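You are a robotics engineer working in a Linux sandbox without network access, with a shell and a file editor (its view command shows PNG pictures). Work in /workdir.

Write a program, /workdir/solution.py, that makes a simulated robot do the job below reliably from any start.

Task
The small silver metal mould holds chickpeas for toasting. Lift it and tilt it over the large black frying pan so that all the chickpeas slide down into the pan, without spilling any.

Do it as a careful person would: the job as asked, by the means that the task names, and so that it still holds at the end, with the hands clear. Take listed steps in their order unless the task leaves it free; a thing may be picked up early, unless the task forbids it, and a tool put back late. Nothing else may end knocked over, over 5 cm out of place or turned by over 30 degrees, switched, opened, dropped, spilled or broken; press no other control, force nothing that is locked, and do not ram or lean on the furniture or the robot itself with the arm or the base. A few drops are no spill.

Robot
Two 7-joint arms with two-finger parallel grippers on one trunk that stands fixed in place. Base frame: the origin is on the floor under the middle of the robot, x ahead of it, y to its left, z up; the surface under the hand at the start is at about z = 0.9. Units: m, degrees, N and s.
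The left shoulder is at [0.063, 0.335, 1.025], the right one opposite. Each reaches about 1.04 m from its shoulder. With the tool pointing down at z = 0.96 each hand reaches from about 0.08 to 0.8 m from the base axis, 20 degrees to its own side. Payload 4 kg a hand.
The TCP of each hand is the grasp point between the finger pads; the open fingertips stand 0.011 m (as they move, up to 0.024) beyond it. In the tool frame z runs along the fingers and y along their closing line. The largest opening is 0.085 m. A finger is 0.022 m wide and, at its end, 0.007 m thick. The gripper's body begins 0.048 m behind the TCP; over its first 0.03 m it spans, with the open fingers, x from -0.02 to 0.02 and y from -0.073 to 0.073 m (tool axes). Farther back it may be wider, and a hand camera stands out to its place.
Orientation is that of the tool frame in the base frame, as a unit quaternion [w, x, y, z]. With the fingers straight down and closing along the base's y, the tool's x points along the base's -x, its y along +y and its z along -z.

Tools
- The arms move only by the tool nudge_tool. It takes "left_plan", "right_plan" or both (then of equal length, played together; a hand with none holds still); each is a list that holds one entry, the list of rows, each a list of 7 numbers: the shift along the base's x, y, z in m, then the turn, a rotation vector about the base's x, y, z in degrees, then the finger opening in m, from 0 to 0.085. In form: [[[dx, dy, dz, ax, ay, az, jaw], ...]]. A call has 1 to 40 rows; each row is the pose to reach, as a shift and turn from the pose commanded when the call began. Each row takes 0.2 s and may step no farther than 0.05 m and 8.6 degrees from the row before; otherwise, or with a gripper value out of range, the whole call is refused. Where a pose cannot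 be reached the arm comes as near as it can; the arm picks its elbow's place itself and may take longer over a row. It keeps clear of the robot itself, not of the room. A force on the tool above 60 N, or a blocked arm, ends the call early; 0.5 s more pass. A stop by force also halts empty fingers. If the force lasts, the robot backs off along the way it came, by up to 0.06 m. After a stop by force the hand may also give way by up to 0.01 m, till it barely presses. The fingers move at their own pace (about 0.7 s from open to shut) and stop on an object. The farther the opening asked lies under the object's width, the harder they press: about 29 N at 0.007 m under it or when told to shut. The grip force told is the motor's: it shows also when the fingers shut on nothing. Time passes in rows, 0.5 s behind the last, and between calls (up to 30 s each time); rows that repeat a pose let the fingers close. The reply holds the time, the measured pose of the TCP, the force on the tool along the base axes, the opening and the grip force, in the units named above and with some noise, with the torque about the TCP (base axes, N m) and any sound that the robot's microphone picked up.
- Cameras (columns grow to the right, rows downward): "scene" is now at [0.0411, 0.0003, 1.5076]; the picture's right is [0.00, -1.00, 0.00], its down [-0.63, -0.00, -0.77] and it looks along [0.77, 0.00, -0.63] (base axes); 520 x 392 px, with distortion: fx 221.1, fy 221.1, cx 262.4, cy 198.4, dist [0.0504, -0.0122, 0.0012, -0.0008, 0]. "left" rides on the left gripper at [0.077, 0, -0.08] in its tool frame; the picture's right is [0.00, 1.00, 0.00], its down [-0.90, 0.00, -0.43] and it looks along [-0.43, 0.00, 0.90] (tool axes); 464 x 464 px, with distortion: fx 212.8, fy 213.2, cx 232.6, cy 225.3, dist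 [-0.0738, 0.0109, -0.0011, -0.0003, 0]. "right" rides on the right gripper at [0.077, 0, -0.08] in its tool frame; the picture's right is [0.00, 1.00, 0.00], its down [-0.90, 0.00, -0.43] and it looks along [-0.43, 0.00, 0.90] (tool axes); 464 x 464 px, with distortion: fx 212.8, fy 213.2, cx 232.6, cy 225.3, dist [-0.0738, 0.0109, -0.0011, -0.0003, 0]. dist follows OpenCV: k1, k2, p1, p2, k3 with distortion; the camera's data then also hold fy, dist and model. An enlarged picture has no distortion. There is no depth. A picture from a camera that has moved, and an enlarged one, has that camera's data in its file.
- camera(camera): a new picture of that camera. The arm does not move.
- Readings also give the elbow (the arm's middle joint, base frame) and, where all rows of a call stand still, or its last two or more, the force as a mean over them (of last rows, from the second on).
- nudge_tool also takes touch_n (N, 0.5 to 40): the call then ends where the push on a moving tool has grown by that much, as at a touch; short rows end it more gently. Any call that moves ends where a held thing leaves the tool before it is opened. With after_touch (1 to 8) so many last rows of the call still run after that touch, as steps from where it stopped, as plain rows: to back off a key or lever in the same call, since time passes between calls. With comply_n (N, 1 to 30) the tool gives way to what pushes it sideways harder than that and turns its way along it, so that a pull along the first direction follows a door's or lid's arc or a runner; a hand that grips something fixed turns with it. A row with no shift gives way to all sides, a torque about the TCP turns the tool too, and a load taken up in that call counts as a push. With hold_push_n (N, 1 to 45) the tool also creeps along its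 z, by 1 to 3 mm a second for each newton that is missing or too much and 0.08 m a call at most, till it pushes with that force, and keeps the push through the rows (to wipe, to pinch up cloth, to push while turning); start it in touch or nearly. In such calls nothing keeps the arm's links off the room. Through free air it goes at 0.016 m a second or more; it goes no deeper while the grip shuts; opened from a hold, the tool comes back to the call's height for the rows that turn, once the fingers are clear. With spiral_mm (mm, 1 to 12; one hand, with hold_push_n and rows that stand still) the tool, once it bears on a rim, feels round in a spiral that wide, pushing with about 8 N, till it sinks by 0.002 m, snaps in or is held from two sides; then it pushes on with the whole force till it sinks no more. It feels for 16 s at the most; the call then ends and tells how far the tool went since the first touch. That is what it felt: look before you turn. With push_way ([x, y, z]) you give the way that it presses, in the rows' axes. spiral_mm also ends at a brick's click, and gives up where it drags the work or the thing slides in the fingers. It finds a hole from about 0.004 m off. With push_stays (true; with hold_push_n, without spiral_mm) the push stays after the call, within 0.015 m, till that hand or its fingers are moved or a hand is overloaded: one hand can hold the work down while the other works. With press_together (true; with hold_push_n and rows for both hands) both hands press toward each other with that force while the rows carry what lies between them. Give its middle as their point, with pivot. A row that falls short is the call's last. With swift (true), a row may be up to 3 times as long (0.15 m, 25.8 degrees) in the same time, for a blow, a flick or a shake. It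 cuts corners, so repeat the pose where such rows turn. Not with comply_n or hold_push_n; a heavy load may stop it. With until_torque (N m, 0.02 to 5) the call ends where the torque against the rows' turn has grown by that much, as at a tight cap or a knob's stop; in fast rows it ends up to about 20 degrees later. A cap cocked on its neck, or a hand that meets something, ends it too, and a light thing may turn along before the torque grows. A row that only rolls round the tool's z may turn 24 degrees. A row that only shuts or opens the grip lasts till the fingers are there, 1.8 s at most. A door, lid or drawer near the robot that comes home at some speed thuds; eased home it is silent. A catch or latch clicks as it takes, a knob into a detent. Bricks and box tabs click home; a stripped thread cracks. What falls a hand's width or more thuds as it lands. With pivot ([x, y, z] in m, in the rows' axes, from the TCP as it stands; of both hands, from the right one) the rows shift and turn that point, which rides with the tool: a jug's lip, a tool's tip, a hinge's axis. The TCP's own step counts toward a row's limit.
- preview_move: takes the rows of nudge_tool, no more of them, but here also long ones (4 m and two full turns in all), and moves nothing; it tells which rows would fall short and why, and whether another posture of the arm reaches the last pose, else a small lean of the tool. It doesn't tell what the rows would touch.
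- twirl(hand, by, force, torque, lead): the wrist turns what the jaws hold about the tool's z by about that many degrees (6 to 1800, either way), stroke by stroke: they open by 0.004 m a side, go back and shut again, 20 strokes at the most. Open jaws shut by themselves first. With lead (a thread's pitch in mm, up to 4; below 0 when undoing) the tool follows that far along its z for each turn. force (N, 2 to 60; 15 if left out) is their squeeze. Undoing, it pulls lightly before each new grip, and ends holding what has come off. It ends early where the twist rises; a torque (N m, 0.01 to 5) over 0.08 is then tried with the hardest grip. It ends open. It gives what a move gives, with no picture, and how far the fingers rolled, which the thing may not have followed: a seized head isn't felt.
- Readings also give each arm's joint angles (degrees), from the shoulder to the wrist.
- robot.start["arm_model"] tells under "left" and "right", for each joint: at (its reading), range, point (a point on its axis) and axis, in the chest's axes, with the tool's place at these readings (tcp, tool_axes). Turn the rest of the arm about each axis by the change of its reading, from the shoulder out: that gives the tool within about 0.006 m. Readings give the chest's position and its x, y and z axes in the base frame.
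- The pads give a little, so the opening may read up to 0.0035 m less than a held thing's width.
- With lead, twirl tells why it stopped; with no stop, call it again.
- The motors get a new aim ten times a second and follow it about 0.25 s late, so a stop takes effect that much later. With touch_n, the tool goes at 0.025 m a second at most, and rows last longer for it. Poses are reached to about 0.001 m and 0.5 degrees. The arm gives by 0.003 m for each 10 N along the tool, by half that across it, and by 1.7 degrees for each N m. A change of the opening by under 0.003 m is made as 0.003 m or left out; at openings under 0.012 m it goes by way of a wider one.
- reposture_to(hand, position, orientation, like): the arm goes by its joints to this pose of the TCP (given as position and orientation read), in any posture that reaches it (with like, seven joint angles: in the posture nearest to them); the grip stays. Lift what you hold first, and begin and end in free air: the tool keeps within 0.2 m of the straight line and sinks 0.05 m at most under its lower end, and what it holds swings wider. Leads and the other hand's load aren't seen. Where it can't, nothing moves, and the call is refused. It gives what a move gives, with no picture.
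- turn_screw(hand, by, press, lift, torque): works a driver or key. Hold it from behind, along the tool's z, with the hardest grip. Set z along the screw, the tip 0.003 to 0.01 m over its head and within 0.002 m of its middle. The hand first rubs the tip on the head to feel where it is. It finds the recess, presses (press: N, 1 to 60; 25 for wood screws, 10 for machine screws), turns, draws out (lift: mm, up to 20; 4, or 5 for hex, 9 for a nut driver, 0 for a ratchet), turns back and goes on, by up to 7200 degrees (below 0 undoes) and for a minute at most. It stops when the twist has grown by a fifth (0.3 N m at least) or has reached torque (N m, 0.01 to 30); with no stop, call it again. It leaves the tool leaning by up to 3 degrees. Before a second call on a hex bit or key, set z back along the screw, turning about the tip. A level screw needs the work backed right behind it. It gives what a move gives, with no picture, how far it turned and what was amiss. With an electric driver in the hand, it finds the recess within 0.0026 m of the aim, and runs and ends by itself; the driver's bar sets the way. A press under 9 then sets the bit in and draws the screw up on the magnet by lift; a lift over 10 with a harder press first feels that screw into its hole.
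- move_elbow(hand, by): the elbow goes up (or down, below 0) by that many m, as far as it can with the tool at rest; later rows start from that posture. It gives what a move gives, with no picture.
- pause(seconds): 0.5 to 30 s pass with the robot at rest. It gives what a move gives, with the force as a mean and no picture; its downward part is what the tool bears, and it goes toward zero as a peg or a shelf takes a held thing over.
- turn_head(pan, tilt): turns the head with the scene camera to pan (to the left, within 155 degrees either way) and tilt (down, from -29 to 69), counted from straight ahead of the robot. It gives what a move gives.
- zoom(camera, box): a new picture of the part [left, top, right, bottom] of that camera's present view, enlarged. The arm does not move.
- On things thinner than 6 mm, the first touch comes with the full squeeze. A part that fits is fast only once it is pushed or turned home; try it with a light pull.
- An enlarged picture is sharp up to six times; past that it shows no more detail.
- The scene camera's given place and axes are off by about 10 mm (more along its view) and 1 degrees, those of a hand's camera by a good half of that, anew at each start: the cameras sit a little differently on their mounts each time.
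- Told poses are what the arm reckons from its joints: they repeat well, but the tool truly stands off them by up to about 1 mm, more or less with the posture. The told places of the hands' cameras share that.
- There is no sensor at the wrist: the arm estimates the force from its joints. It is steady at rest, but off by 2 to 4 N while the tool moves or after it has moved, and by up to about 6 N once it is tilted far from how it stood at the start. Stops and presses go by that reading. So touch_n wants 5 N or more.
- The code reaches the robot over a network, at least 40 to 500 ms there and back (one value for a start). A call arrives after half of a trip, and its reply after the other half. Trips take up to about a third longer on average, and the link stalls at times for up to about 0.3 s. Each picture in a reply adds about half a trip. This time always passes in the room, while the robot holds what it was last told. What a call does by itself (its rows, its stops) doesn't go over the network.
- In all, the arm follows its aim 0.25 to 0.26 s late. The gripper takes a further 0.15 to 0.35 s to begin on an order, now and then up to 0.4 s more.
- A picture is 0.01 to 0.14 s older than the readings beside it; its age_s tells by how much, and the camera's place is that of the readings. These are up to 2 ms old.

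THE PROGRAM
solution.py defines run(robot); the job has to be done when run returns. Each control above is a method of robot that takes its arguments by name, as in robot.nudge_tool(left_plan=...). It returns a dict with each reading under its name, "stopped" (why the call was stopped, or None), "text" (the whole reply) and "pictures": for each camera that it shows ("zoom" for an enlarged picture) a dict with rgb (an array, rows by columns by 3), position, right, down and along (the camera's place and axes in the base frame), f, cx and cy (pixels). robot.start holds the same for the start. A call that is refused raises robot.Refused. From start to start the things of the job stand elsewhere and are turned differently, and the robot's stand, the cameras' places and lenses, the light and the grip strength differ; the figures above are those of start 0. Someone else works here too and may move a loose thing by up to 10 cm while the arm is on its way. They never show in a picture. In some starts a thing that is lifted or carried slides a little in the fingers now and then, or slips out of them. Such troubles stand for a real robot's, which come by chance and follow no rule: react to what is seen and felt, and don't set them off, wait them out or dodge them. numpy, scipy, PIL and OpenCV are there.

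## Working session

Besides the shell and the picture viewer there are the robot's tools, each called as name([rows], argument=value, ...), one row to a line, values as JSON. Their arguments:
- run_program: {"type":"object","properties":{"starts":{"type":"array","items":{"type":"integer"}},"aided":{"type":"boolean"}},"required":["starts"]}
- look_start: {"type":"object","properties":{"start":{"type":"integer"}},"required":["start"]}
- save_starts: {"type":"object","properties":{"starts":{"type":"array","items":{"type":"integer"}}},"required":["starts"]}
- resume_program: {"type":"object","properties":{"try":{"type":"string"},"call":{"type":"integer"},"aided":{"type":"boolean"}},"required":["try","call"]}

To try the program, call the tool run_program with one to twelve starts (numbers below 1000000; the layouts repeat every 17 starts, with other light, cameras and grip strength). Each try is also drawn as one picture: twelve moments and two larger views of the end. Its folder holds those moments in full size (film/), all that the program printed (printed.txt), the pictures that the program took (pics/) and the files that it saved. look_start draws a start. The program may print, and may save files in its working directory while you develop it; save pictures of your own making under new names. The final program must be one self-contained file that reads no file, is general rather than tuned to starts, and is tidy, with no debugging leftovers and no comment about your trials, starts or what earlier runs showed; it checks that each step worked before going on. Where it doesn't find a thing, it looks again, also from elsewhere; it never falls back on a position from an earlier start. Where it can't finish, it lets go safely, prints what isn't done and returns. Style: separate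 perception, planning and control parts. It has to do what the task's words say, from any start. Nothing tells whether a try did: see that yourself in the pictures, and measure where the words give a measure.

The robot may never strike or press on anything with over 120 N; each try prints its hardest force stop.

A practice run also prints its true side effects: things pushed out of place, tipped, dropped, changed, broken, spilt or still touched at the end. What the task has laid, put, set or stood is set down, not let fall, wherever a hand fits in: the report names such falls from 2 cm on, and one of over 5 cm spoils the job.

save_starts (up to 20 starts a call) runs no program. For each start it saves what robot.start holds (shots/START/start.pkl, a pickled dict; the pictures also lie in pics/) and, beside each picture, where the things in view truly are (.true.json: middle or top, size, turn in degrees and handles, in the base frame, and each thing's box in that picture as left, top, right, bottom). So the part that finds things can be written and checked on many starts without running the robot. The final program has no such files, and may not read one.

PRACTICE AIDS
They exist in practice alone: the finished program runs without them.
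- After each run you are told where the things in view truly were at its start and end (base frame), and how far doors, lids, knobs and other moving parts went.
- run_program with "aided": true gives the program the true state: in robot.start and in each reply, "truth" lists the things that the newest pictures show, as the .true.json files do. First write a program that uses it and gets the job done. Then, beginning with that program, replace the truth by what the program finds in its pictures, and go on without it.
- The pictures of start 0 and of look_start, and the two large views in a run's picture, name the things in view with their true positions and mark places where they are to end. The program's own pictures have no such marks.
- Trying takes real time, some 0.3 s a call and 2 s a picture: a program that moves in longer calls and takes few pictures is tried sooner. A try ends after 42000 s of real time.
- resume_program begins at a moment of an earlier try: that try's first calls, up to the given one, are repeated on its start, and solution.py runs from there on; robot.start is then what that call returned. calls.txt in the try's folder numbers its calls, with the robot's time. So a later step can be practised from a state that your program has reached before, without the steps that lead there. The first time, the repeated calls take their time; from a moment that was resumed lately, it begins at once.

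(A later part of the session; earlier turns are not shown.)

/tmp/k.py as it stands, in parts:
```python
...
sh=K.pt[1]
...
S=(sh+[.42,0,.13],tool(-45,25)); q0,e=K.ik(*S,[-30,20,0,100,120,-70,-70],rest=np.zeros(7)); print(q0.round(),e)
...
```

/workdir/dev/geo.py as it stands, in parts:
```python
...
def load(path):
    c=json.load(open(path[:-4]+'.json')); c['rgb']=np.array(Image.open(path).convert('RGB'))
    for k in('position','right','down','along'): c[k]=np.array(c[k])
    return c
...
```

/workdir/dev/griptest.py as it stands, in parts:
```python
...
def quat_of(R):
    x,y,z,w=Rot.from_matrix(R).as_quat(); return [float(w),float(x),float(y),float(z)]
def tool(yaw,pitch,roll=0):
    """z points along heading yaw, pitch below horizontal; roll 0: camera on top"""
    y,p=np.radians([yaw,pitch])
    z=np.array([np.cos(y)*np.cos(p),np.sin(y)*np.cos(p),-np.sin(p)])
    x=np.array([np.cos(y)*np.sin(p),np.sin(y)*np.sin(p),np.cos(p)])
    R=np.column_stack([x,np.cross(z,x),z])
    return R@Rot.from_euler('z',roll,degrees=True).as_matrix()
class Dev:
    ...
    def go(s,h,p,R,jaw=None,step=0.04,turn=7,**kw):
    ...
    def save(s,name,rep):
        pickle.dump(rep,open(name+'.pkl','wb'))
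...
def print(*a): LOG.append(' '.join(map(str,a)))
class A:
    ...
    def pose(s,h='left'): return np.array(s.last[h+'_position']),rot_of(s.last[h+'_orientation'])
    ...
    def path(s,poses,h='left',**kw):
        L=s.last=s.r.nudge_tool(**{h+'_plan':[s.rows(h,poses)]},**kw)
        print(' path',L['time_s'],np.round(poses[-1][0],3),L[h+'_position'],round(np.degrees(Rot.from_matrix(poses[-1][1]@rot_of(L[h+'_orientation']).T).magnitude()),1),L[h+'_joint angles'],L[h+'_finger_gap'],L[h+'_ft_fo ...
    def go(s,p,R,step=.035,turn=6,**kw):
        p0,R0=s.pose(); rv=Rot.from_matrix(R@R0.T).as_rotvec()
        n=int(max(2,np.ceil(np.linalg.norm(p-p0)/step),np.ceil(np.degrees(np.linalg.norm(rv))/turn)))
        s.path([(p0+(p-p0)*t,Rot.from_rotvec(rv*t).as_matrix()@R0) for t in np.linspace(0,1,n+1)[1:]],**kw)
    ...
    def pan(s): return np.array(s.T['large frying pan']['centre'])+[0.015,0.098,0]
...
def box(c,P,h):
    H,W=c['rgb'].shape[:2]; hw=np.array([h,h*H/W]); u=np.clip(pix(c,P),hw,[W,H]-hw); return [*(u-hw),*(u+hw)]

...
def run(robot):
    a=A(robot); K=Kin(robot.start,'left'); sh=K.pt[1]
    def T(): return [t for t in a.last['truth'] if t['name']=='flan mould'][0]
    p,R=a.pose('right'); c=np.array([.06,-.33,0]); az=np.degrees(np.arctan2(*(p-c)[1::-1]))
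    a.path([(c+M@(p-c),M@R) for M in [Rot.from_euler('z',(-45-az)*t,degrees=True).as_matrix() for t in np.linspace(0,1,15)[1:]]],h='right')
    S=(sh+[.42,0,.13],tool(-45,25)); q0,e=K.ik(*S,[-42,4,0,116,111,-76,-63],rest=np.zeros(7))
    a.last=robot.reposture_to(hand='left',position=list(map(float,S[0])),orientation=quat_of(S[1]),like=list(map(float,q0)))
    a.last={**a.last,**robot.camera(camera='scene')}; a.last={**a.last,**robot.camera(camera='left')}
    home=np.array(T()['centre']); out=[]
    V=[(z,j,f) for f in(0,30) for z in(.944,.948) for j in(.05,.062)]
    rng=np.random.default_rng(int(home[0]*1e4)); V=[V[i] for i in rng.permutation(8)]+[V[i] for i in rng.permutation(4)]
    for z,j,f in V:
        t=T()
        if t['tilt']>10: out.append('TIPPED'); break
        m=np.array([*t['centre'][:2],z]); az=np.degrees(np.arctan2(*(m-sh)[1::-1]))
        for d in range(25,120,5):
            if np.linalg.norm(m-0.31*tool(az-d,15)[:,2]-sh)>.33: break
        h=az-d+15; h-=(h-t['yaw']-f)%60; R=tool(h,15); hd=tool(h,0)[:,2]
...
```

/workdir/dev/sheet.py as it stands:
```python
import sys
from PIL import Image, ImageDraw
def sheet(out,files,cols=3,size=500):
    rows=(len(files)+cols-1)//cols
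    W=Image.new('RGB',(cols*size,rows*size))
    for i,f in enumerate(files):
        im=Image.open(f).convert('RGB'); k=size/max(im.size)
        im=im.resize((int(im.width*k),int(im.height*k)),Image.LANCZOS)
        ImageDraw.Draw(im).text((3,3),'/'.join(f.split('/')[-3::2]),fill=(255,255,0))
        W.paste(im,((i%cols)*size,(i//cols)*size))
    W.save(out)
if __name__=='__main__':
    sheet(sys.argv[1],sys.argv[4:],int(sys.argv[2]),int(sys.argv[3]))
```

```bash
cd /workdir && python - <<'E'
s=open('dev/griptest.py').read()
i=s.index("    V=[(z,j,f)")
s=s[:i]+'''    V=[(30,.945,0,15),(20,.945,3,15),(0,.945,6,15),(0,.943,5,7),(0,.945,4,30),(30,.945,5,15)]
    rng=np.random.default_rng(int(home[0]*1e4)); V=[V[i] for k in range(6) for i in rng.permutation(6)]
    for f,z,dep,pit in V:
        t=T()
        if t['tilt']>10: out.append('TIPPED'); break
        m=np.array([*t['centre'][:2],z]); az=np.degrees(np.arctan2(*(m-sh)[1::-1]))
        for d in range(25,120,5):
            if np.linalg.norm(m-0.31*tool(az-d,15)[:,2]-sh)>.33: break
        h=az-d+15; h-=(h-t['yaw']-f)%60; R=tool(h,pit); hd=tool(h,0)[:,2]; m=m+hd*dep/1000
        a.jaw['left']=.085
        a.go(m-.075*hd+[0,0,.06],R); a.go(m-.075*hd,R,step=.03); a.go(m,R,step=.02)
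        a.jaw['left']=.055; a.path([(m,R)]*2); tr=[]
        def note():
            P,Q=a.pose(); t=T(); v=Q.T@(np.array(t['centre'])-P)*1000; tr.append(f"{a.last['left_finger_gap']*1000:.0f}/{v[0]:.0f},{v[2]:.0f}"); return a.last['stopped'] is None
        note(); F=a.last['left_gripper_force']; up=np.r_[home[:2],z]+hd*dep/1000
        for p,Q in[(m+[0,0,.06],R),(up+[.1,-.15,.12],tool(h+20,pit)),(up+[.1,-.15,.12],tool(h+20,pit+10,25)),(up+[0,0,.1],R),(up+[0,0,.004],R)]:
            a.go(p,Q,step=.025,turn=5)
            if not note(): tr.append('LOST '+str(a.last['stopped'])[:20]); break
        out.append(f"{f} {z} {dep} {pit} | {F:.0f}N "+' '.join(tr)+f" t{T()['tilt']}")
        a.jaw['left']=.085; a.path([a.pose()]*2); p,Q=a.pose(); a.go(p-.075*hd+[0,0,.01],Q)
    open('out.txt','w').write('\\n'.join(out)+'\\n')
'''
open('solution.py','w').write(s); open('dev/griptest2.py','w').write(s)
E
```

```text
(no output)
```

run_program(starts=[2,5,11], aided=true)

```text
start 2: the program ran to its end; ended at 180 s after 107 calls; force stops 0; side effects: flanera tipped; picture: runs/008_start2/film.png
truly, at the start (base frame, m): flan mould middle [0.526, 0.39, 0.924], turned -162.0 degrees; large frying pan middle [0.787, -0.283, 0.951], turned -98.0 degrees; oven function knob middle [0.362, -0.223, 0.8], turned to 0.0 degrees (shut 0.0, open 180.0); dishwasher delay button middle [0.338, 0.176, 0.783], slid to -0.0 (shut 0.0, open 0.002); dishwasher half load button middle [0.338, 0.139, 0.783], slid to -0.0 (shut 0.0, open 0.002); oven temperature knob middle [0.362, -0.293, 0.8], turned to 0.0 degrees (shut 0.0, open 275.0)
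truly, at the end (base frame, m): flan mould middle [0.524, 0.39, 0.93], turned 142.0 degrees; large frying pan middle [0.787, -0.283, 0.951], turned -98.0 degrees; dishwasher eco button middle [0.338, 0.469, 0.783], slid to -0.0 (shut 0.0, open 0.002); dishwasher auto button middle [0.338, 0.437, 0.783], slid to -0.0 (shut 0.0, open 0.002); dishwasher intensive button middle [0.338, 0.405, 0.783], slid to -0.0 (shut 0.0, open 0.002); dishwasher power button middle [0.338, 0.513, 0.783], slid to -0.0 (shut 0.0, open 0.002); dishwasher quick button middle [0.338, 0.373, 0.783], slid to -0.0 (shut 0.0, open 0.002); tongs arm middle [0.826, 0.439, 0.996], turned to 0.2 degrees (shut 0.0, open 18.0); kitchen tongs middle [0.854, 0.432, 1.02], turned 167.0 degrees; sponge middle [0.41, -0.75, 0.916]; nylon scraper middle [0.841, 0.509, 1.011], turned 73.0 degrees; utensil crock middle [0.865, 0.493, 0.97], turned -90.0 degrees; dishwasher delay button middle [0.338, 0.176, 0.783], slid to -0.0 (shut 0.0, open 0.002); wooden fork middle [0.852, 0.526, 1.029], turned 88.0 degrees; saucepan middle [0.551, -0.402, 0.967], turned 75.0 degrees; fork middle [0.831, 0.657, 0.982], turned 117.0 degrees
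truly, parts that move: oven function knob turns from 0 (shut) to 180 (open) degrees: 0 at the start, 0 to 0 on the way, 0 at the end; dishwasher delay button slides from 0 (shut) to 2 (open) mm: -0 at the start, -0 to -0 on the way, -0 at the end; dishwasher half load button slides from 0 (shut) to 2 (open) mm: -0 at the start, -0 to -0 on the way, -0 at the end; oven temperature knob turns from 0 (shut) to 275 (open) degrees: 0 at the start, 0 to 0 on the way, 0 at the end; front right ring knob turns from 0 (shut) to 240 (open) degrees: 0 at the start, 0 to 0 on the way, 0 at the end; back right ring knob turns from 0 (shut) to 240 (open) degrees: 0 at the start, 0 to 0 on the way, 0 at the end; microwave door turns from 0 (shut) to 100 (open) degrees: 0 at the start, 0 to 0 on the way, 0 at the end; back left ring knob turns from 0 (shut) to 240 (open) degrees: 0 at the start, 0 to 0 on the way, 0 at the end

start 5: the program ran to its end; ended at 377 s after 232 calls; force stops 0; side effects: flanera tipped; picture: runs/008_start5/film.png
truly, at the start (base frame, m): flan mould middle [0.497, 0.347, 0.924], turned 130.0 degrees; large frying pan middle [0.787, -0.283, 0.951], turned -98.0 degrees; oven function knob middle [0.362, -0.223, 0.8], turned to 0.0 degrees (shut 0.0, open 180.0); dishwasher start button middle [0.338, 0.041, 0.783], slid to -0.0 (shut 0.0, open 0.002); oven temperature knob middle [0.362, -0.293, 0.8], turned to 0.0 degrees (shut 0.0, open 275.0)
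truly, at the end (base frame, m): flan mould middle [0.51, 0.234, 0.929], turned -121.0 degrees; large frying pan middle [0.787, -0.283, 0.951], turned -98.0 degrees; tongs arm middle [0.826, 0.439, 0.996], turned to 0.2 degrees (shut 0.0, open 18.0); dishwasher quick button middle [0.338, 0.373, 0.783], slid to -0.0 (shut 0.0, open 0.002); dishwasher intensive button middle [0.338, 0.405, 0.783], slid to -0.0 (shut 0.0, open 0.002); sponge middle [0.41, -0.75, 0.916]; kitchen tongs middle [0.854, 0.432, 1.02], turned 167.0 degrees; dishwasher auto button middle [0.338, 0.437, 0.783], slid to -0.0 (shut 0.0, open 0.002); dishwasher eco button middle [0.338, 0.469, 0.783], slid to -0.0 (shut 0.0, open 0.002); dishwasher delay button middle [0.338, 0.176, 0.783], slid to -0.0 (shut 0.0, open 0.002); nylon scraper middle [0.841, 0.509, 1.011], turned 73.0 degrees; saucepan middle [0.551, -0.402, 0.967], turned 75.0 degrees; dishwasher power button middle [0.338, 0.513, 0.783], slid to -0.0 (shut 0.0, open 0.002); dishwasher half load button middle [0.338, 0.139, 0.783], slid to -0.0 (shut 0.0, open 0.002); salt jar middle [0.888, 0.367, 0.959], turned -90.0 degrees; utensil crock middle [0.865, 0.493, 0.97], turned -90.0 degrees
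truly, parts that move: oven function knob turns from 0 (shut) to 180 (open) degrees: 0 at the start, 0 to 0 on the way, 0 at the end; dishwasher start button slides from 0 (shut) to 2 (open) mm: -0 at the start, -0 to -0 on the way, -0 at the end; oven temperature knob turns from 0 (shut) to 275 (open) degrees: 0 at the start, 0 to 0 on the way, 0 at the end; front right ring knob turns from 0 (shut) to 240 (open) degrees: 0 at the start, 0 to 0 on the way, 0 at the end; back right ring knob turns from 0 (shut) to 240 (open) degrees: 0 at the start, 0 to 0 on the way, 0 at the end; microwave door turns from 0 (shut) to 100 (open) degrees: 0 at the start, 0 to 0 on the way, 0 at the end; back left ring knob turns from 0 (shut) to 240 (open) degrees: 0 at the start, 0 to 0 on the way, 0 at the end; tongs arm turns from 0 (shut) to 18 (open) degrees: 0.2 at the start, 0.2 to 0.2 on the way, 0.2 at the end

start 11: the program ran to its end; ended at 315 s after 190 calls; force stops 0; side effects: pan turner was pushed out of place; picture: runs/008_start11/film.png
truly, at the start (base frame, m): flan mould middle [0.61, 0.135, 0.924], turned 4.0 degrees; large frying pan middle [0.787, -0.283, 0.951], turned -98.0 degrees; saucepan middle [0.551, -0.402, 0.967], turned 75.0 degrees; oven function knob middle [0.362, -0.223, 0.8], turned to 0.0 degrees (shut 0.0, open 180.0)
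truly, at the end (base frame, m): flan mould middle [0.592, 0.15, 0.932], turned 11.0 degrees; large frying pan middle [0.787, -0.283, 0.951], turned -98.0 degrees; dishwasher delay button middle [0.338, 0.176, 0.783], slid to -0.0 (shut 0.0, open 0.002); dishwasher half load button middle [0.338, 0.139, 0.783], slid to -0.0 (shut 0.0, open 0.002); dishwasher start button middle [0.338, 0.041, 0.783], slid to -0.0 (shut 0.0, open 0.002); dishwasher quick button middle [0.338, 0.373, 0.783], slid to -0.0 (shut 0.0, open 0.002); dishwasher intensive button middle [0.338, 0.405, 0.783], slid to -0.0 (shut 0.0, open 0.002); tongs arm middle [0.826, 0.439, 0.996], turned to 0.2 degrees (shut 0.0, open 18.0); dishwasher auto button middle [0.338, 0.437, 0.783], slid to -0.0 (shut 0.0, open 0.002); salt jar middle [0.888, 0.367, 0.959], turned -90.0 degrees; kitchen tongs middle [0.854, 0.432, 1.02], turned 167.0 degrees; dishwasher eco button middle [0.338, 0.469, 0.783], slid to -0.0 (shut 0.0, open 0.002); sponge middle [0.41, -0.75, 0.916]; saucepan middle [0.551, -0.402, 0.967], turned 75.0 degrees; slotted turner middle [0.771, -0.113, 0.945], turned -50.0 degrees; dishwasher power button middle [0.338, 0.513, 0.783], slid to -0.0 (shut 0.0, open 0.002)
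truly, parts that move: oven function knob turns from 0 (shut) to 180 (open) degrees: 0 at the start, 0 to 0 on the way, 0 at the end; front right ring knob turns from 0 (shut) to 240 (open) degrees: 0 at the start, 0 to 0 on the way, 0 at the end; back right ring knob turns from 0 (shut) to 240 (open) degrees: 0 at the start, 0 to 0 on the way, 0 at the end; tongs arm turns from 0 (shut) to 18 (open) degrees: 0.2 at the start, 0.2 to 0.2 on the way, 0.2 at the end; dishwasher quick button slides from 0 (shut) to 2 (open) mm: -0 at the start, -0 to -0 on the way, -0 at the end; dishwasher intensive button slides from 0 (shut) to 2 (open) mm: -0 at the start, -0 to -0 on the way, -0 at the end; dishwasher auto button slides from 0 (shut) to 2 (open) mm: -0 at the start, -0 to -0 on the way, -0 at the end; dishwasher eco button slides from 0 (shut) to 2 (open) mm: -0 at the start, -0 to -0 on the way, -0 at the end
```

```bash
cd /workdir && for f in runs/008_*/out.txt; do sed "s/^/$(echo $f | sed 's/.*start//;s/\/.*//') /" $f; done | sort -k2,5 -s | awk '{k=$2" "$3" "$4" "$5; if(k!=p){print "== "k; p=k}; $2=$3=$4=$5=$6=""; print}' | sed 's/  */ /g' | awk '/^==/{print;next}{print $1,$3,$4,$(NF-1),$NF,(/LOST/?"LOST "NF:"")}' | paste -sd'|' | sed 's/|==/\n==/g'
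```

```text
== 0 0.943 5 7|11 66/-19,-2 66/-19,-2 66/-18,-3 t0 |11 66/-20,-2 66/-20,-3 66/-20,-2 t3 |11 66/-19,-2 55/-73,50 (le t0 LOST 11|2 66/-19,-2 66/-20,-2 65/-21,-2 t7 |2 66/-19,-3 66/-19,-3 66/-19,-4 t0 |5 66/-20,-1 55/-75,40 (le t0 LOST 11|5 66/-20,-2 66/-20,-2 66/-21,-3 t7 |5 66/-19,-2 55/-74,43 (le t0 LOST 11|5 66/-20,-3 66/-20,-3 (le t78 LOST 12
== 0 0.945 4 30|11 66/-20,7 55/-47,81 (le t0 LOST 11|11 66/-20,7 66/-20,7 66/-20,6 t6 |11 66/-20,7 66/-20,8 66/-21,7 t0 |2 66/-19,8 55/-45,82 (le t0 LOST 11|5 66/-20,8 66/-19,8 65/-18,5 t7 |5 66/-20,7 66/-20,8 66/-20,8 t0 |5 66/-20,7 66/-19,8 65/-17,7 t3 
== 0 0.945 6 15|11 66/-22,-1 66/-22,-1 66/-23,-2 t4 |11 66/-21,0 66/-21,0 66/-22,1 t3 |11 66/-22,-0 55/-65,68 (le t1 LOST 11|2 66/-22,-0 66/-21,0 66/-22,-0 t3 |2 66/-22,0 66/-42,20 (le t0 LOST 12|5 66/-22,0 66/-21,1 66/-21,1 t6 |5 66/-22,1 64/-46,22 (le t0 LOST 12|5 66/-22,-0 66/-22,-1 66/-22,-1 t2 |5 66/-22,0 66/-21,-0 65/-23,-1 t9 
== 20 0.945 3 15|11 74/-21,3 74/-21,3 74/-21,3 t0 |11 74/-21,3 74/-21,3 74/-21,3 t0 |11 74/-21,3 74/-21,3 74/-21,2 t1 |2 74/-21,3 74/-21,3 74/-21,2 t1 |2 74/-21,3 74/-20,2 73/-21,2 t1 |5 74/-21,4 74/-21,3 72/-22,3 t2 |5 74/-20,5 74/-20,5 74/-20,5 t0 |5 74/-22,4 74/-21,4 74/-21,3 t0 |5 74/-21,4 74/-21,4 66/-24,-2 t4 
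== 30 0.945 0 15|11 76/-21,4 76/-20,4 76/-20,3 t1 |11 76/-20,6 76/-20,6 75/-21,3 t4 |11 76/-20,7 76/-20,6 75/-21,6 t3 |2 76/-20,7 76/-20,7 75/-20,5 t3 |2 76/-21,6 75/-21,5 74/-22,3 t5 |5 76/-21,7 76/-20,6 76/-20,7 t0 |5 76/-21,6 76/-20,6 76/-20,6 t0 |5 76/-21,6 76/-20,7 74/-21,4 t4 
== 30 0.945 5 15|11 76/-22,2 76/-22,2 76/-22,1 t3 |11 76/-21,2 76/-21,2 75/-21,1 t1 |11 76/-21,1 76/-21,0 76/-21,0 t0 |2 76/-22,1 76/-22,1 76/-21,2 t0 |5 76/-21,1 76/-20,2 71/-22,-5 t6 |5 76/-22,2 76/-21,1 75/-22,1 t1 |5 76/-22,2 75/-21,1 69/-24,-4 t7 |5 76/-22,2 76/-20,3 76/-21,3 t0 
== TIPPED |11   11  11 |2   2  2 |5   5  5 
```

```bash
cd /workdir && cat > dev/logs.py <<'E'
import pickle,glob,numpy as np,cv2
from PIL import Image
def logs():
    return {f.split('/')[-2]:{e['label']:e for e in pickle.load(open(f,'rb'))} for f in sorted(glob.glob('/workdir/runs/00[45]_*/log.pkl'))}
def sheet(ims,cols,w,path):
    ims=[cv2.resize(np.ascontiguousarray(i if i.ndim==3 else np.dstack([i]*3)).astype(np.uint8),(w,int(w*i.shape[0]/i.shape[1])),interpolation=cv2.INTER_AREA) for i in ims]
    h=max(i.shape[0] for i in ims); S=np.zeros((h*((len(ims)+cols-1)//cols),w*cols,3),np.uint8)
    for k,i in enumerate(ims): S[k//cols*h:k//cols*h+i.shape[0],k%cols*w:k%cols*w+w]=i
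    Image.fromarray(S).save(path)
E
cd dev && python - <<'E'
from logs import *
L=logs(); e=L['005_start9']
print({k:v['pic']['rgb'].shape[:2] for k,v in e.items()}); print(e['lookA']['pic'].keys(), e['survey_pan']['pic'].keys())
sheet([v['pic']['rgb'] for v in e.values()],6,320,'/tmp/a.png')
E
```

```text
{'survey': (392, 520), 'survey_mould': (392, 520), 'survey_pan': (392, 520), 'stage': (464, 464), 'lookA': (464, 464), 'lookB': (464, 464), 'hover': (464, 464), 'front': (464, 464), 'around': (464, 464), 'gripped': (464, 464), 'lifted': (464, 464), 'before_pan': (464, 464), 'above_pan': (464, 464), 'half_tilt': (464, 464), 'half_tilt_scene': (392, 520), 'tilted': (464, 464), 'tilted_scene': (392, 520), 'after': (464, 464), 'back': (464, 464), 'released': (464, 464), 'end_pan': (392, 520)}
dict_keys(['position', 'right', 'down', 'along', 'f', 'cx', 'cy', 'fy', 'dist', 'model', 'age_s', 'rgb']) dict_keys(['position', 'right', 'down', 'along', 'f', 'cx', 'cy', 'age_s', 'rgb'])
```

View /tmp/a.png

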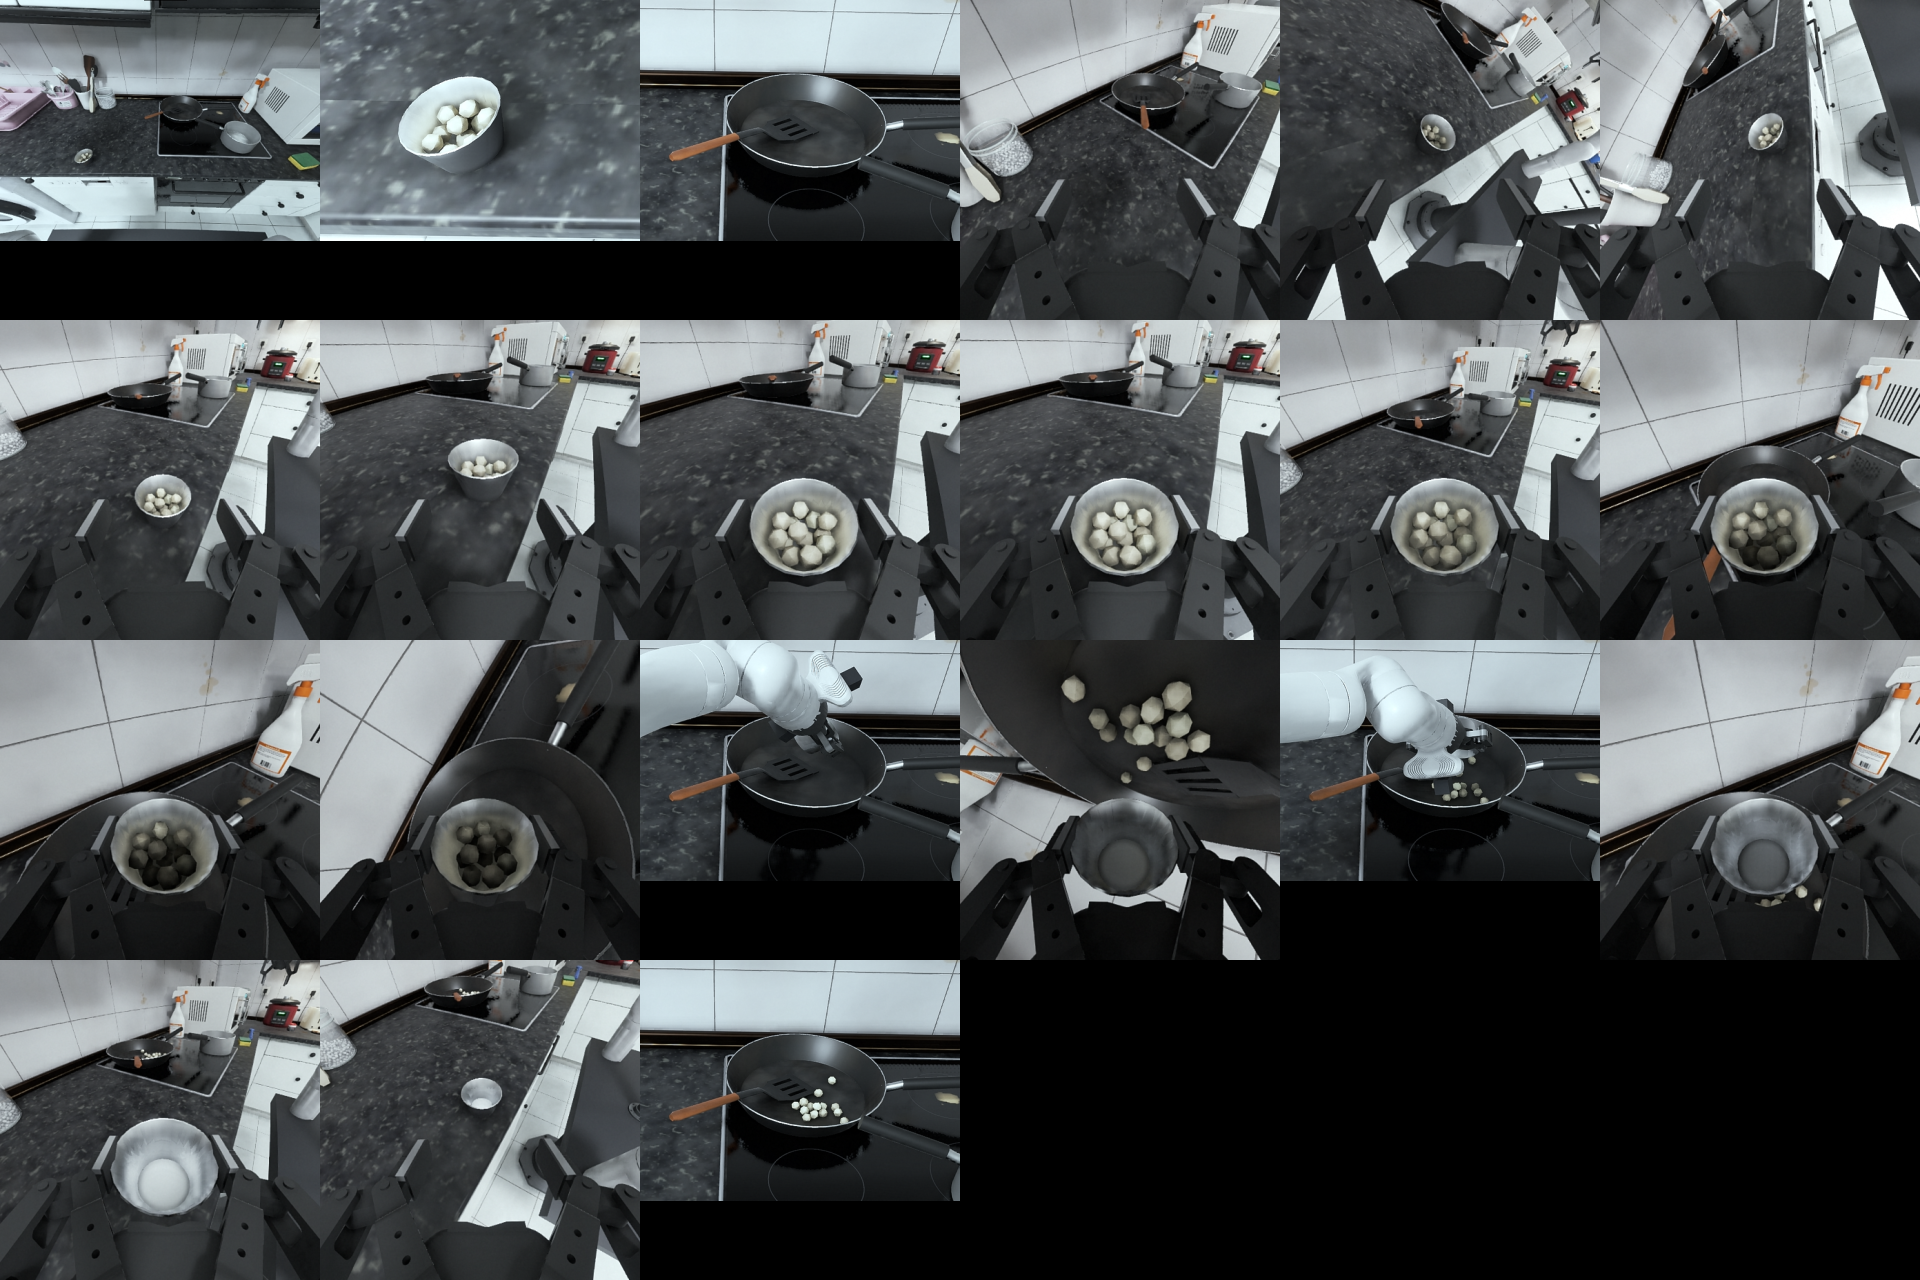

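```bash
cd /workdir/dev && python - <<'E'
from logs import *
L=logs()
ims=[e['end_pan']['pic']['rgb'][80:330,130:450] for k,e in L.items() if 'end_pan' in e]
print([k[2:] for k,e in L.items() if 'end_pan' in e])
sheet(ims,6,260,'/tmp/a.png')
E
```

```text
['4_start1', '4_start10', '4_start13', '4_start14', '4_start2', '4_start3', '4_start4', '4_start5', '4_start6', '4_start7', '4_start8', '4_start9', '5_start10', '5_start15', '5_start5', '5_start6', '5_start9']
```

View /tmp/a.png

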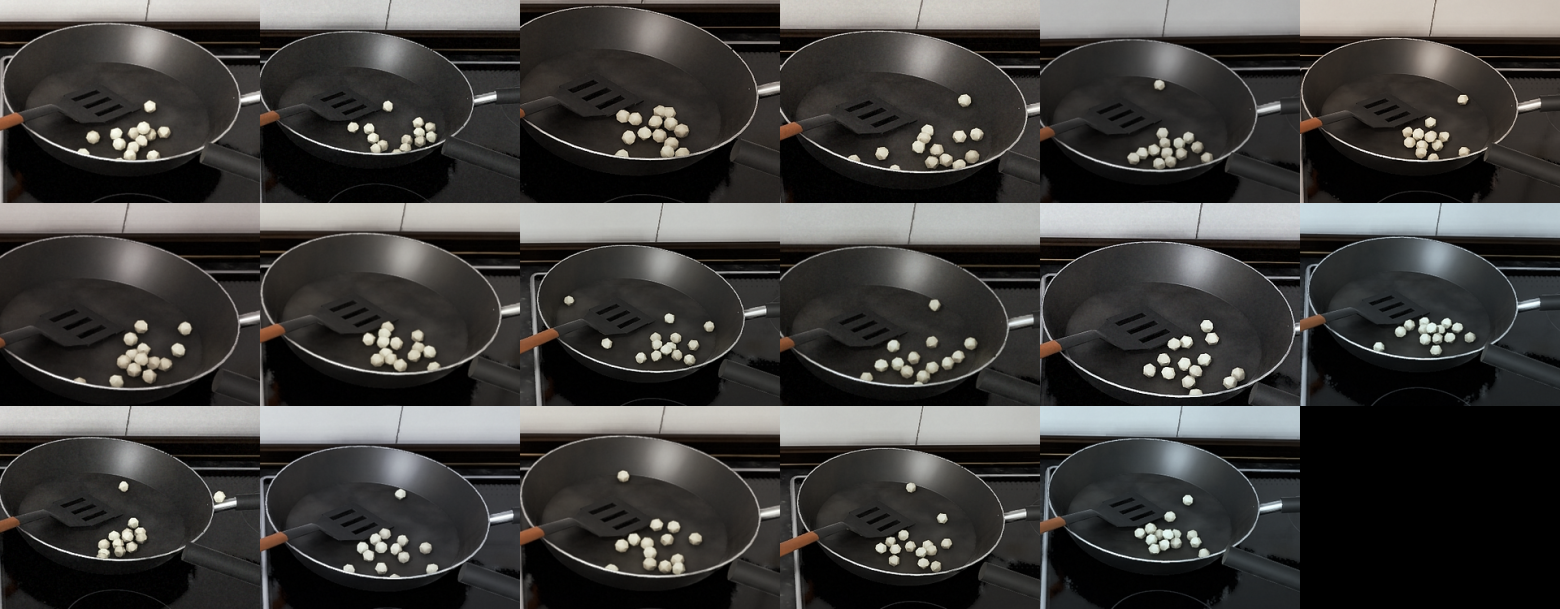

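```bash
cd /workdir/dev && python - <<'E'
from logs import *
L=logs(); e=L['005_start10']
sheet([e[k]['pic']['rgb'] for k in('gripped','half_tilt','tilted','tilted_scene','after','end_pan')],3,520,'/tmp/a.png')
E
cat /workdir/runs/005_start10/long.txt | cut -c1-200 | sed -n '18,34p'; ls /workdir/runs/005_start10
```

```text
gripped mould [0.758, 0.232, 0.925] -152.0 0 in tool [-0.018  0.001  0.009] pan [0.837, -0.283, 0.951]
 path 33.1 [0.756 0.235 1.064] [0.7564, 0.2353, 1.0644] 0.3 [-20.5, 35.5, -17.4, 102.1, 62.4, -38.9, -33.0] 0.0656 [2.0, 0.4, -0.4] None []
lifted mould [0.759, 0.233, 1.045] -152.0 1 in tool [-0.018  0.     0.008] pan [0.837, -0.283, 0.951]
 path 36.2 [ 0.689 -0.069  1.1  ] [0.6893, -0.0691, 1.1] 0.4 [25.5, 30.7, -6.7, 101.3, 7.2, -27.0, -1.9] 0.0656 [0.2, -0.1, -0.6] None []
before_pan mould [0.691, -0.073, 1.08] -155.0 0 in tool [-0.018  0.002  0.009] pan [0.837, -0.283, 0.951]
D 0.9314797494328537 beta 38
z 0.999973034197659 rho 150.02425809420933
 path 38.4 [ 0.817 -0.205  1.055] [0.8167, -0.2044, 1.0535] 0.3 [35.0, 54.7, -0.3, 60.5, 0.0, -10.0, 0.4] 0.0656 [1.1, -0.4, 0.5] None []
above_pan mould [0.819, -0.208, 1.034] -155.0 1 in tool [-0.018  0.002  0.009] pan [0.837, -0.283, 0.951]
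 path 41.5 [ 0.817 -0.205  1.04 ] [0.8168, -0.2058, 1.0412] 0.1 [32.2, 61.9, -14.1, 27.7, 16.5, 39.1, 29.9] 0.0656 [2.4, -0.5, -0.1] None []
half_tilt mould [0.82, -0.197, 1.024] -175.0 39 in tool [-0.018  0.001  0.009] pan [0.837, -0.283, 0.951]
half_tilt_scene mould [0.82, -0.197, 1.024] -175.0 39 in tool [-0.018  0.001  0.009] pan [0.837, -0.283, 0.951]
 path 44.7 [ 0.817 -0.205  1.   ] [0.8172, -0.2048, 0.9994] 0.3 [30.3, 63.1, -19.2, 33.7, 25.0, 33.3, 65.8] 0.0656 [0.6, -0.3, 0.6] None []
 path 51.3 [ 0.817 -0.205  1.   ] [0.8168, -0.2054, 1.0009] 0.3 [27.8, 64.2, -30.4, 34.1, 39.8, 34.5, 134.0] 0.0656 [2.1, 0.4, 0.2] None []
 path 52.7 [ 0.817 -0.205  1.001] [0.8169, -0.2052, 0.9999] 0.5 [28.0, 64.4, -30.4, 33.5, 39.9, 35.2, 134.3] 0.0656 [2.6, 0.2, 0.9] None []
tilted mould [0.834, -0.208, 1.006] 90.0 120 in tool [-0.016 -0.001  0.009] pan [0.837, -0.283, 0.951]
tilted_scene mould [0.834, -0.208, 1.006] 90.0 120 in tool [-0.016 -0.001  0.009] pan [0.837, -0.283, 0.951]
calls.txt
film
film.png
log.pkl
long.txt
pics
printed.txt
solution.py
```

View /tmp/a.png

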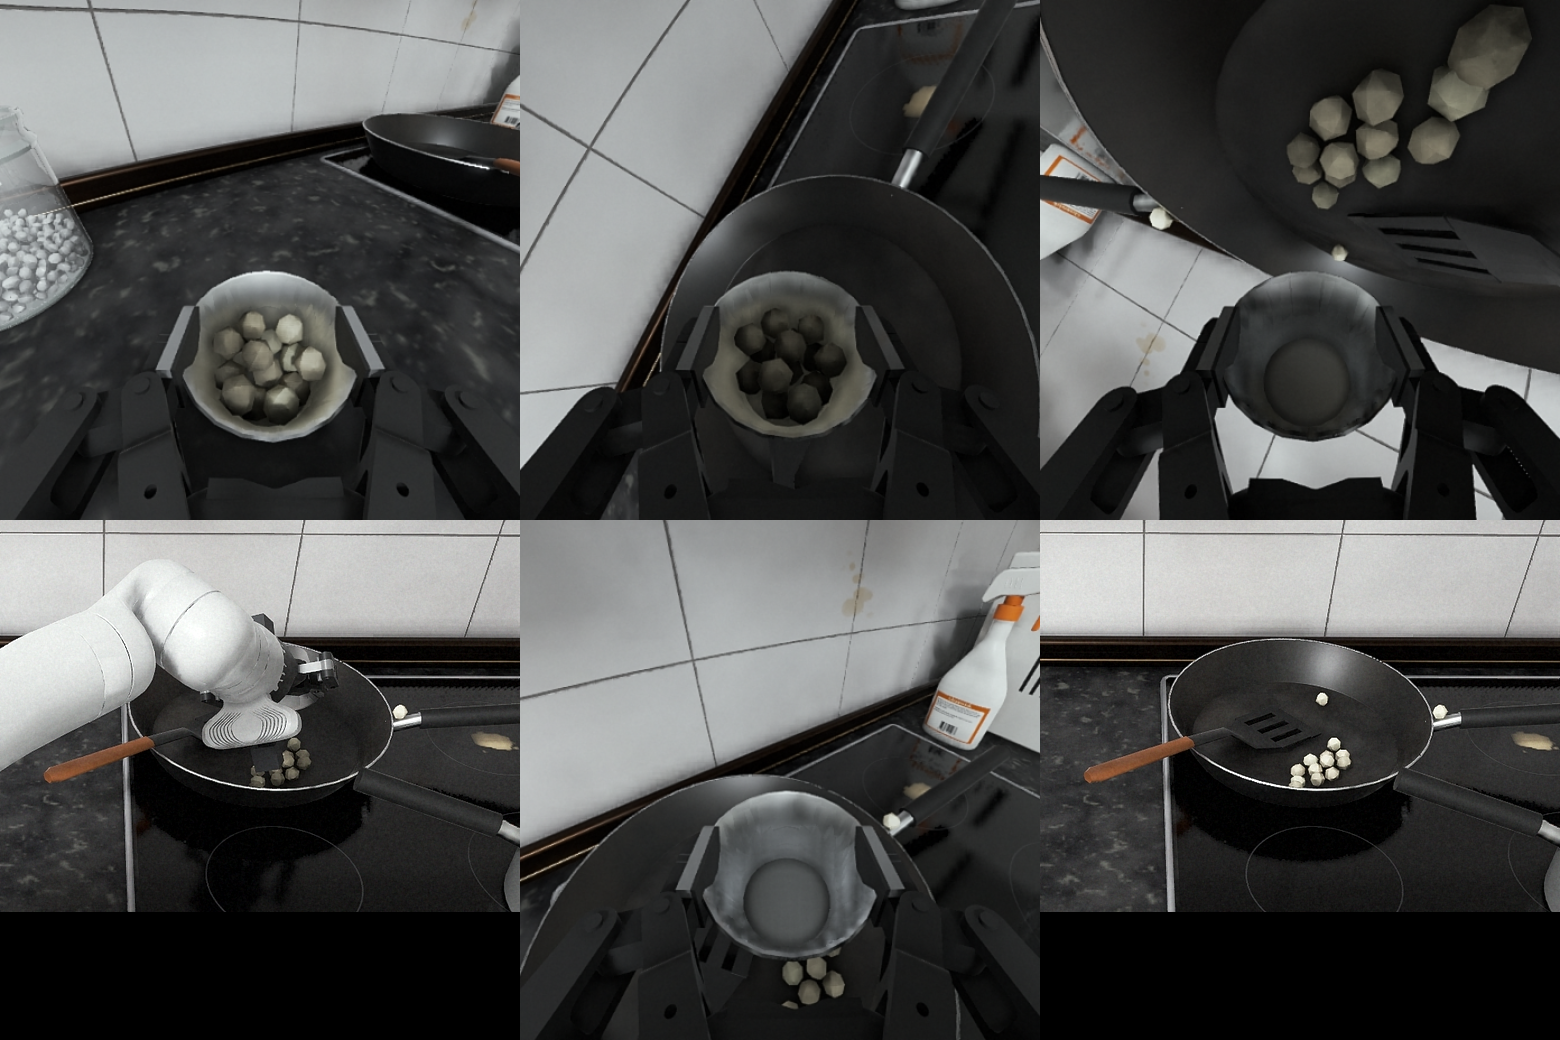

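```bash
cd /workdir/dev && ls ../runs/003_start0/pics/*.png | xargs -n1 basename | tr '\n' ' '; grep -c . ../runs/003_start0/calls.txt; sed -n '/^def run/,$p' ../runs/003_start0/solution.py
```

```text
000_left.png 000_right.png 000_scene.png 004_left.png 006_left.png 008_left.png 010_right.png 013_left.png 014_zoom.png 017_left.png 018_zoom.png 022_left.png 023_right.png 026_left.png 027_zoom.png 031_left.png 032_zoom.png 036_left.png 037_zoom.png 040_left.png 041_zoom.png 045_left.png 046_zoom.png 050_left.png 058_left.png 060_right.png 061_zoom.png 51
def run(robot):
    d=Dev(robot); K=Kin(robot.start,'left')
    T={t['name']:t for t in robot.start['truth']}
    m=np.array(T['flan mould']['centre']); pan=np.array(T['large frying pan']['centre'])+[0.015,0.098,0]
    al=15; m[2]=0.934
    sh=K.pt[1]; az=np.degrees(np.arctan2(*(m-sh)[1::-1]))
    for dd in range(20,120,5):
        R=tool(az-dd,al); w=m-0.31*R[:,2]
        if np.linalg.norm(w-sh)>.33: break
    aw=np.degrees(np.arctan2(*(w-sh)[1::-1]))
    hd=np.r_[R[:2,2],0]; hd/=np.linalg.norm(hd)
    pre=m-0.07*hd+[0,0,0.12]
    q,e=K.ik(pre,R,[-aw,20,0,120,80,-70,-70],rest=np.zeros(7)); print(q.round(),e)
    # observer
    po=np.array([0.42,-0.12,1.08]); Ro=tool(80,25)
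    r=robot.reposture_to(hand='right',position=[0.40,-0.25,1.2],orientation=quat_of(tool(60,35))); print(r['right_joint angles'])
    d.cmd['right']=(np.array([0.40,-0.25,1.2]),tool(60,35))
    r=robot.reposture_to(hand='left',position=list(map(float,pre)),orientation=quat_of(R),like=list(map(float,q))); print(r['left_joint angles'],r['time_s'])
    d.cmd['left']=(pre,R)
    r=robot.camera(camera='left')
    T={t['name']:t for t in r['truth']}; m[:2]=T['flan mould']['centre'][:2]; print(m)
    d.go('left',m-0.075*hd+[0,0,0.01],R,step=0.025)
    robot.camera(camera='left')
    d.go('left',m,R,step=0.015)
    robot.camera(camera='left'); robot.camera(camera='right')
    path(d,'left',[(m,R)]*2,jaw=0.05)
    print(d.last['text'])
    robot.camera(camera='left'); robot.zoom(camera='right',box=[150,120,350,320])
    d.go('left',m+[0,0,0.11],R,step=0.015)
    robot.camera(camera='left'); robot.zoom(camera='right',box=[130,80,330,280])
    d.go('right',[0.5,-0.5,1.15],tool(45,25))
    head=np.degrees(np.arctan2(*(pan-sh)[1::-1]))
    c=pan-0.045*np.array([np.cos(np.radians(head)),np.sin(np.radians(head)),0]); c[2]=1.045
    d.go('left',c,tool(head,al),step=0.03,turn=4)
    robot.camera(camera='left'); robot.camera(camera='right')
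    for a,b in[(0,50),(50,80),(80,100),(100,115),(115,130)]:
        path(d,'left',[(np.r_[c[:2],np.interp(t,[0,60,100],[1.045,1.03,1.015])],pour_R(head,al,50,t)) for t in np.linspace(a,b,9)[1:]])
        robot.camera(camera='left'); robot.zoom(camera='right',box=[130,100,330,300])
    path(d,'left',[(np.r_[c[:2],np.interp(t,[0,60,100],[1.045,1.03,1.015])],pour_R(head,al,50,t)) for t in np.linspace(130,0,25)[1:]])
    robot.camera(camera='left')
    d.go('left',m+[0,0,0.11],R,step=0.04,turn=5)
    d.go('left',m,R,step=0.015)
    path(d,'left',[(m,R)]*2,jaw=0.085)
    d.go('left',m-0.075*hd+[0,0,0.01],R,step=0.025)
    d.go('left',pre,R)
    robot.camera(camera='left'); robot.camera(camera='right');robot.zoom(camera='scene',box=[240,140,400,240])
```

```bash
cd /workdir && python - <<'E'
s=open('dev/griptest.py').read()
i=s.index("    home=np.array")
s=s[:i]+'''    a.T={t['name']:t for t in robot.start['truth']}; pan=a.pan()
    po=pan+[-.13,-.26,0]; po[2]=1.09
    a.last=robot.reposture_to(hand='right',position=list(map(float,po)),orientation=quat_of(tool(62,12)))
    t=T(); m=np.array([*t['centre'][:2],.945]); az=np.degrees(np.arctan2(*(m-sh)[1::-1]))
    for d in range(25,120,5):
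        if np.linalg.norm(m-0.31*tool(az-d,15)[:,2]-sh)>.33: break
    h=az-d+15; h-=(h-t['yaw']-30)%60; R=tool(h,15); hd=tool(h,0)[:,2]; m=m+.002*hd
    a.go(m-.075*hd+[0,0,.06],R); a.go(m-.075*hd,R,step=.03); a.go(m,R,step=.02)
    a.jaw['left']=.06; a.path([(m,R)]*2); a.go(np.r_[m[:2],1.08],R,step=.02)
    aim=pan+[-.035,-.02,0]; hp=np.degrees(np.arctan2(*(aim-sh)[1::-1]))
    a.go(np.r_[aim[:2],1.08],tool(hp,15),step=.03,turn=4)
    D=np.linalg.norm((aim-sh)[:2])
    for be in range(40,10,-1):
        if np.hypot(D-.31*np.cos(np.radians(be)),1.02+.31*np.sin(np.radians(be))-sh[2])<.712: break
    sb,cb=np.sin(np.radians(be)),np.cos(np.radians(be)); al=np.radians(15)
    rho=lambda th:np.degrees(np.arccos(np.clip((np.cos(np.radians(th))-sb*np.sin(al))/(cb*np.cos(al)),-1,1)))
    P=np.r_[aim[:2],1.0]
    a.go(np.r_[aim[:2],1.04],tool(hp,be,35),turn=4)
    c=robot.camera(camera='right')['pictures']['right']
    for th in range(65,121,5):
        a.go(P,tool(hp,be,rho(th)),turn=2.5 if th>65 else 4); robot.camera(camera='left'); robot.zoom(camera='right',box=[int(v) for v in box(c,pan+[0,0,.01],110)])
    a.go(np.r_[aim[:2],1.04],tool(hp,be,35))
'''
open('solution.py','w').write(s); open('dev/pourtest.py','w').write(s)
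E
```

```text
(no output)
```

run_program(starts=[10,9], aided=true)

```text
start 10: the program ran to its end; ended at 65 s after 50 calls; force stops 0; side effects: flanera is still touched; microwave door is still touched; picture: runs/009_start10/film.png
truly, at the start (base frame, m): flan mould middle [0.756, 0.235, 0.924], turned -147.0 degrees; large frying pan middle [0.837, -0.283, 0.951], turned -98.0 degrees; oven function knob middle [0.412, -0.223, 0.8], turned to 0.0 degrees (shut 0.0, open 180.0); oven temperature knob middle [0.412, -0.293, 0.8], turned to 0.0 degrees (shut 0.0, open 275.0); dishwasher power button middle [0.388, 0.513, 0.783], slid to -0.0 (shut 0.0, open 0.002); dishwasher eco button middle [0.388, 0.469, 0.783], slid to -0.0 (shut 0.0, open 0.002)
truly, at the end (base frame, m): flan mould middle [0.815, -0.191, 1.025], turned -159.0 degrees; large frying pan middle [0.837, -0.283, 0.951], turned -98.0 degrees; slotted turner middle [0.785, -0.075, 0.951], turned -49.0 degrees; saucepan middle [0.601, -0.402, 0.967], turned 75.0 degrees; spray bottle trigger middle [0.863, -0.675, 1.125], turned to -0.0 degrees (shut 0.0, open 20.0); spray bottle middle [0.9, -0.675, 1.035], turned 0.0 degrees; hood fan slider middle [0.696, -0.409, 1.506], slid to 0.0 (shut 0.0, open 0.045); hood visor middle [0.757, -0.321, 1.495], slid to 0.0 (shut 0.0, open 0.15); back left ring knob middle [0.412, -0.442, 0.8], turned to 0.0 degrees (shut 0.0, open 240.0); back right ring knob middle [0.412, -0.511, 0.8], turned to 0.0 degrees (shut 0.0, open 240.0); front left ring knob middle [0.412, -0.373, 0.8], turned to 0.0 degrees (shut 0.0, open 240.0); sponge middle [0.46, -0.75, 0.916]; front right ring knob middle [0.412, -0.58, 0.8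], turned to 0.0 degrees (shut 0.0, open 240.0)
truly, parts that move: oven function knob turns from 0 (shut) to 180 (open) degrees: 0 at the start, 0 to 0 on the way, 0 at the end; oven temperature knob turns from 0 (shut) to 275 (open) degrees: 0 at the start, 0 to 0 on the way, 0 at the end; dishwasher power button slides from 0 (shut) to 2 (open) mm: -0 at the start, -0 to -0 on the way, -0 at the end; dishwasher eco button slides from 0 (shut) to 2 (open) mm: -0 at the start, -0 to -0 on the way, -0 at the end; front right ring knob turns from 0 (shut) to 240 (open) degrees: 0 at the start, 0 to 0 on the way, 0 at the end; back right ring knob turns from 0 (shut) to 240 (open) degrees: 0 at the start, 0 to 0 on the way, 0 at the end; back left ring knob turns from 0 (shut) to 240 (open) degrees: 0 at the start, 0 to 0 on the way, 0 at the end; dishwasher quick button slides from 0 (shut) to 2 (open) mm: -0 at the start, -0 to -0 on the way, -0 at the end

start 9: the program ran to its end; ended at 65 s after 50 calls; force stops 0; side effects: flanera is still touched; picture: runs/009_start9/film.png
truly, at the start (base frame, m): flan mould middle [0.396, 0.364, 0.924], turned -136.0 degrees; large frying pan middle [0.787, -0.233, 0.951], turned -98.0 degrees; oven function knob middle [0.362, -0.173, 0.8], turned to 0.0 degrees (shut 0.0, open 180.0); dishwasher start button middle [0.338, 0.091, 0.783], slid to -0.0 (shut 0.0, open 0.002); oven temperature knob middle [0.362, -0.243, 0.8], turned to 0.0 degrees (shut 0.0, open 275.0)
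truly, at the end (base frame, m): flan mould middle [0.766, -0.14, 1.024], turned -145.0 degrees; large frying pan middle [0.787, -0.233, 0.951], turned -98.0 degrees; slotted turner middle [0.735, -0.025, 0.951], turned -49.0 degrees; saucepan middle [0.551, -0.352, 0.967], turned 75.0 degrees; spray bottle trigger middle [0.813, -0.625, 1.125], turned to -0.0 degrees (shut 0.0, open 20.0); spray bottle middle [0.85, -0.625, 1.035], turned 0.0 degrees; back left ring knob middle [0.362, -0.392, 0.8], turned to 0.0 degrees (shut 0.0, open 240.0); back right ring knob middle [0.362, -0.461, 0.8], turned to 0.0 degrees (shut 0.0, open 240.0); sponge middle [0.41, -0.7, 0.916]; front left ring knob middle [0.362, -0.323, 0.8], turned to 0.0 degrees (shut 0.0, open 240.0); front right ring knob middle [0.362, -0.53, 0.8], turned to 0.0 degrees (shut 0.0, open 240.0); oven temperature knob middle [0.362, -0.243, 0.8], turned to 0.0 degrees (shut 0.0, open 275.0)
truly, parts that move: oven function knob turns from 0 (shut) to 180 (open) degrees: 0 at the start, 0 to 0 on the way, 0 at the end; dishwasher start button slides from 0 (shut) to 2 (open) mm: -0 at the start, -0 to -0 on the way, -0 at the end; oven temperature knob turns from 0 (shut) to 275 (open) degrees: 0 at the start, 0 to 0 on the way, 0 at the end; microwave door turns from 0 (shut) to 100 (open) degrees: 0 at the start, 0 to 0 on the way, 0 at the end; front right ring knob turns from 0 (shut) to 240 (open) degrees: 0 at the start, 0 to 0 on the way, 0 at the end; back right ring knob turns from 0 (shut) to 240 (open) degrees: 0 at the start, 0 to 0 on the way, 0 at the end; tongs arm turns from 0 (shut) to 18 (open) degrees: 0.2 at the start, 0.2 to 0.2 on the way, 0.2 at the end; dishwasher quick button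 slides from 0 (shut) to 2 (open) mm: -0 at the start, -0 to -0 on the way, -0 at the end
```

```bash
cd /workdir && python dev/sheet.py /tmp/a.png 6 320 $(ls runs/009_start10/pics/*_zoom.png) $(ls runs/009_start10/pics/*_left.png | tail -12)
```

```text
(no output)
```

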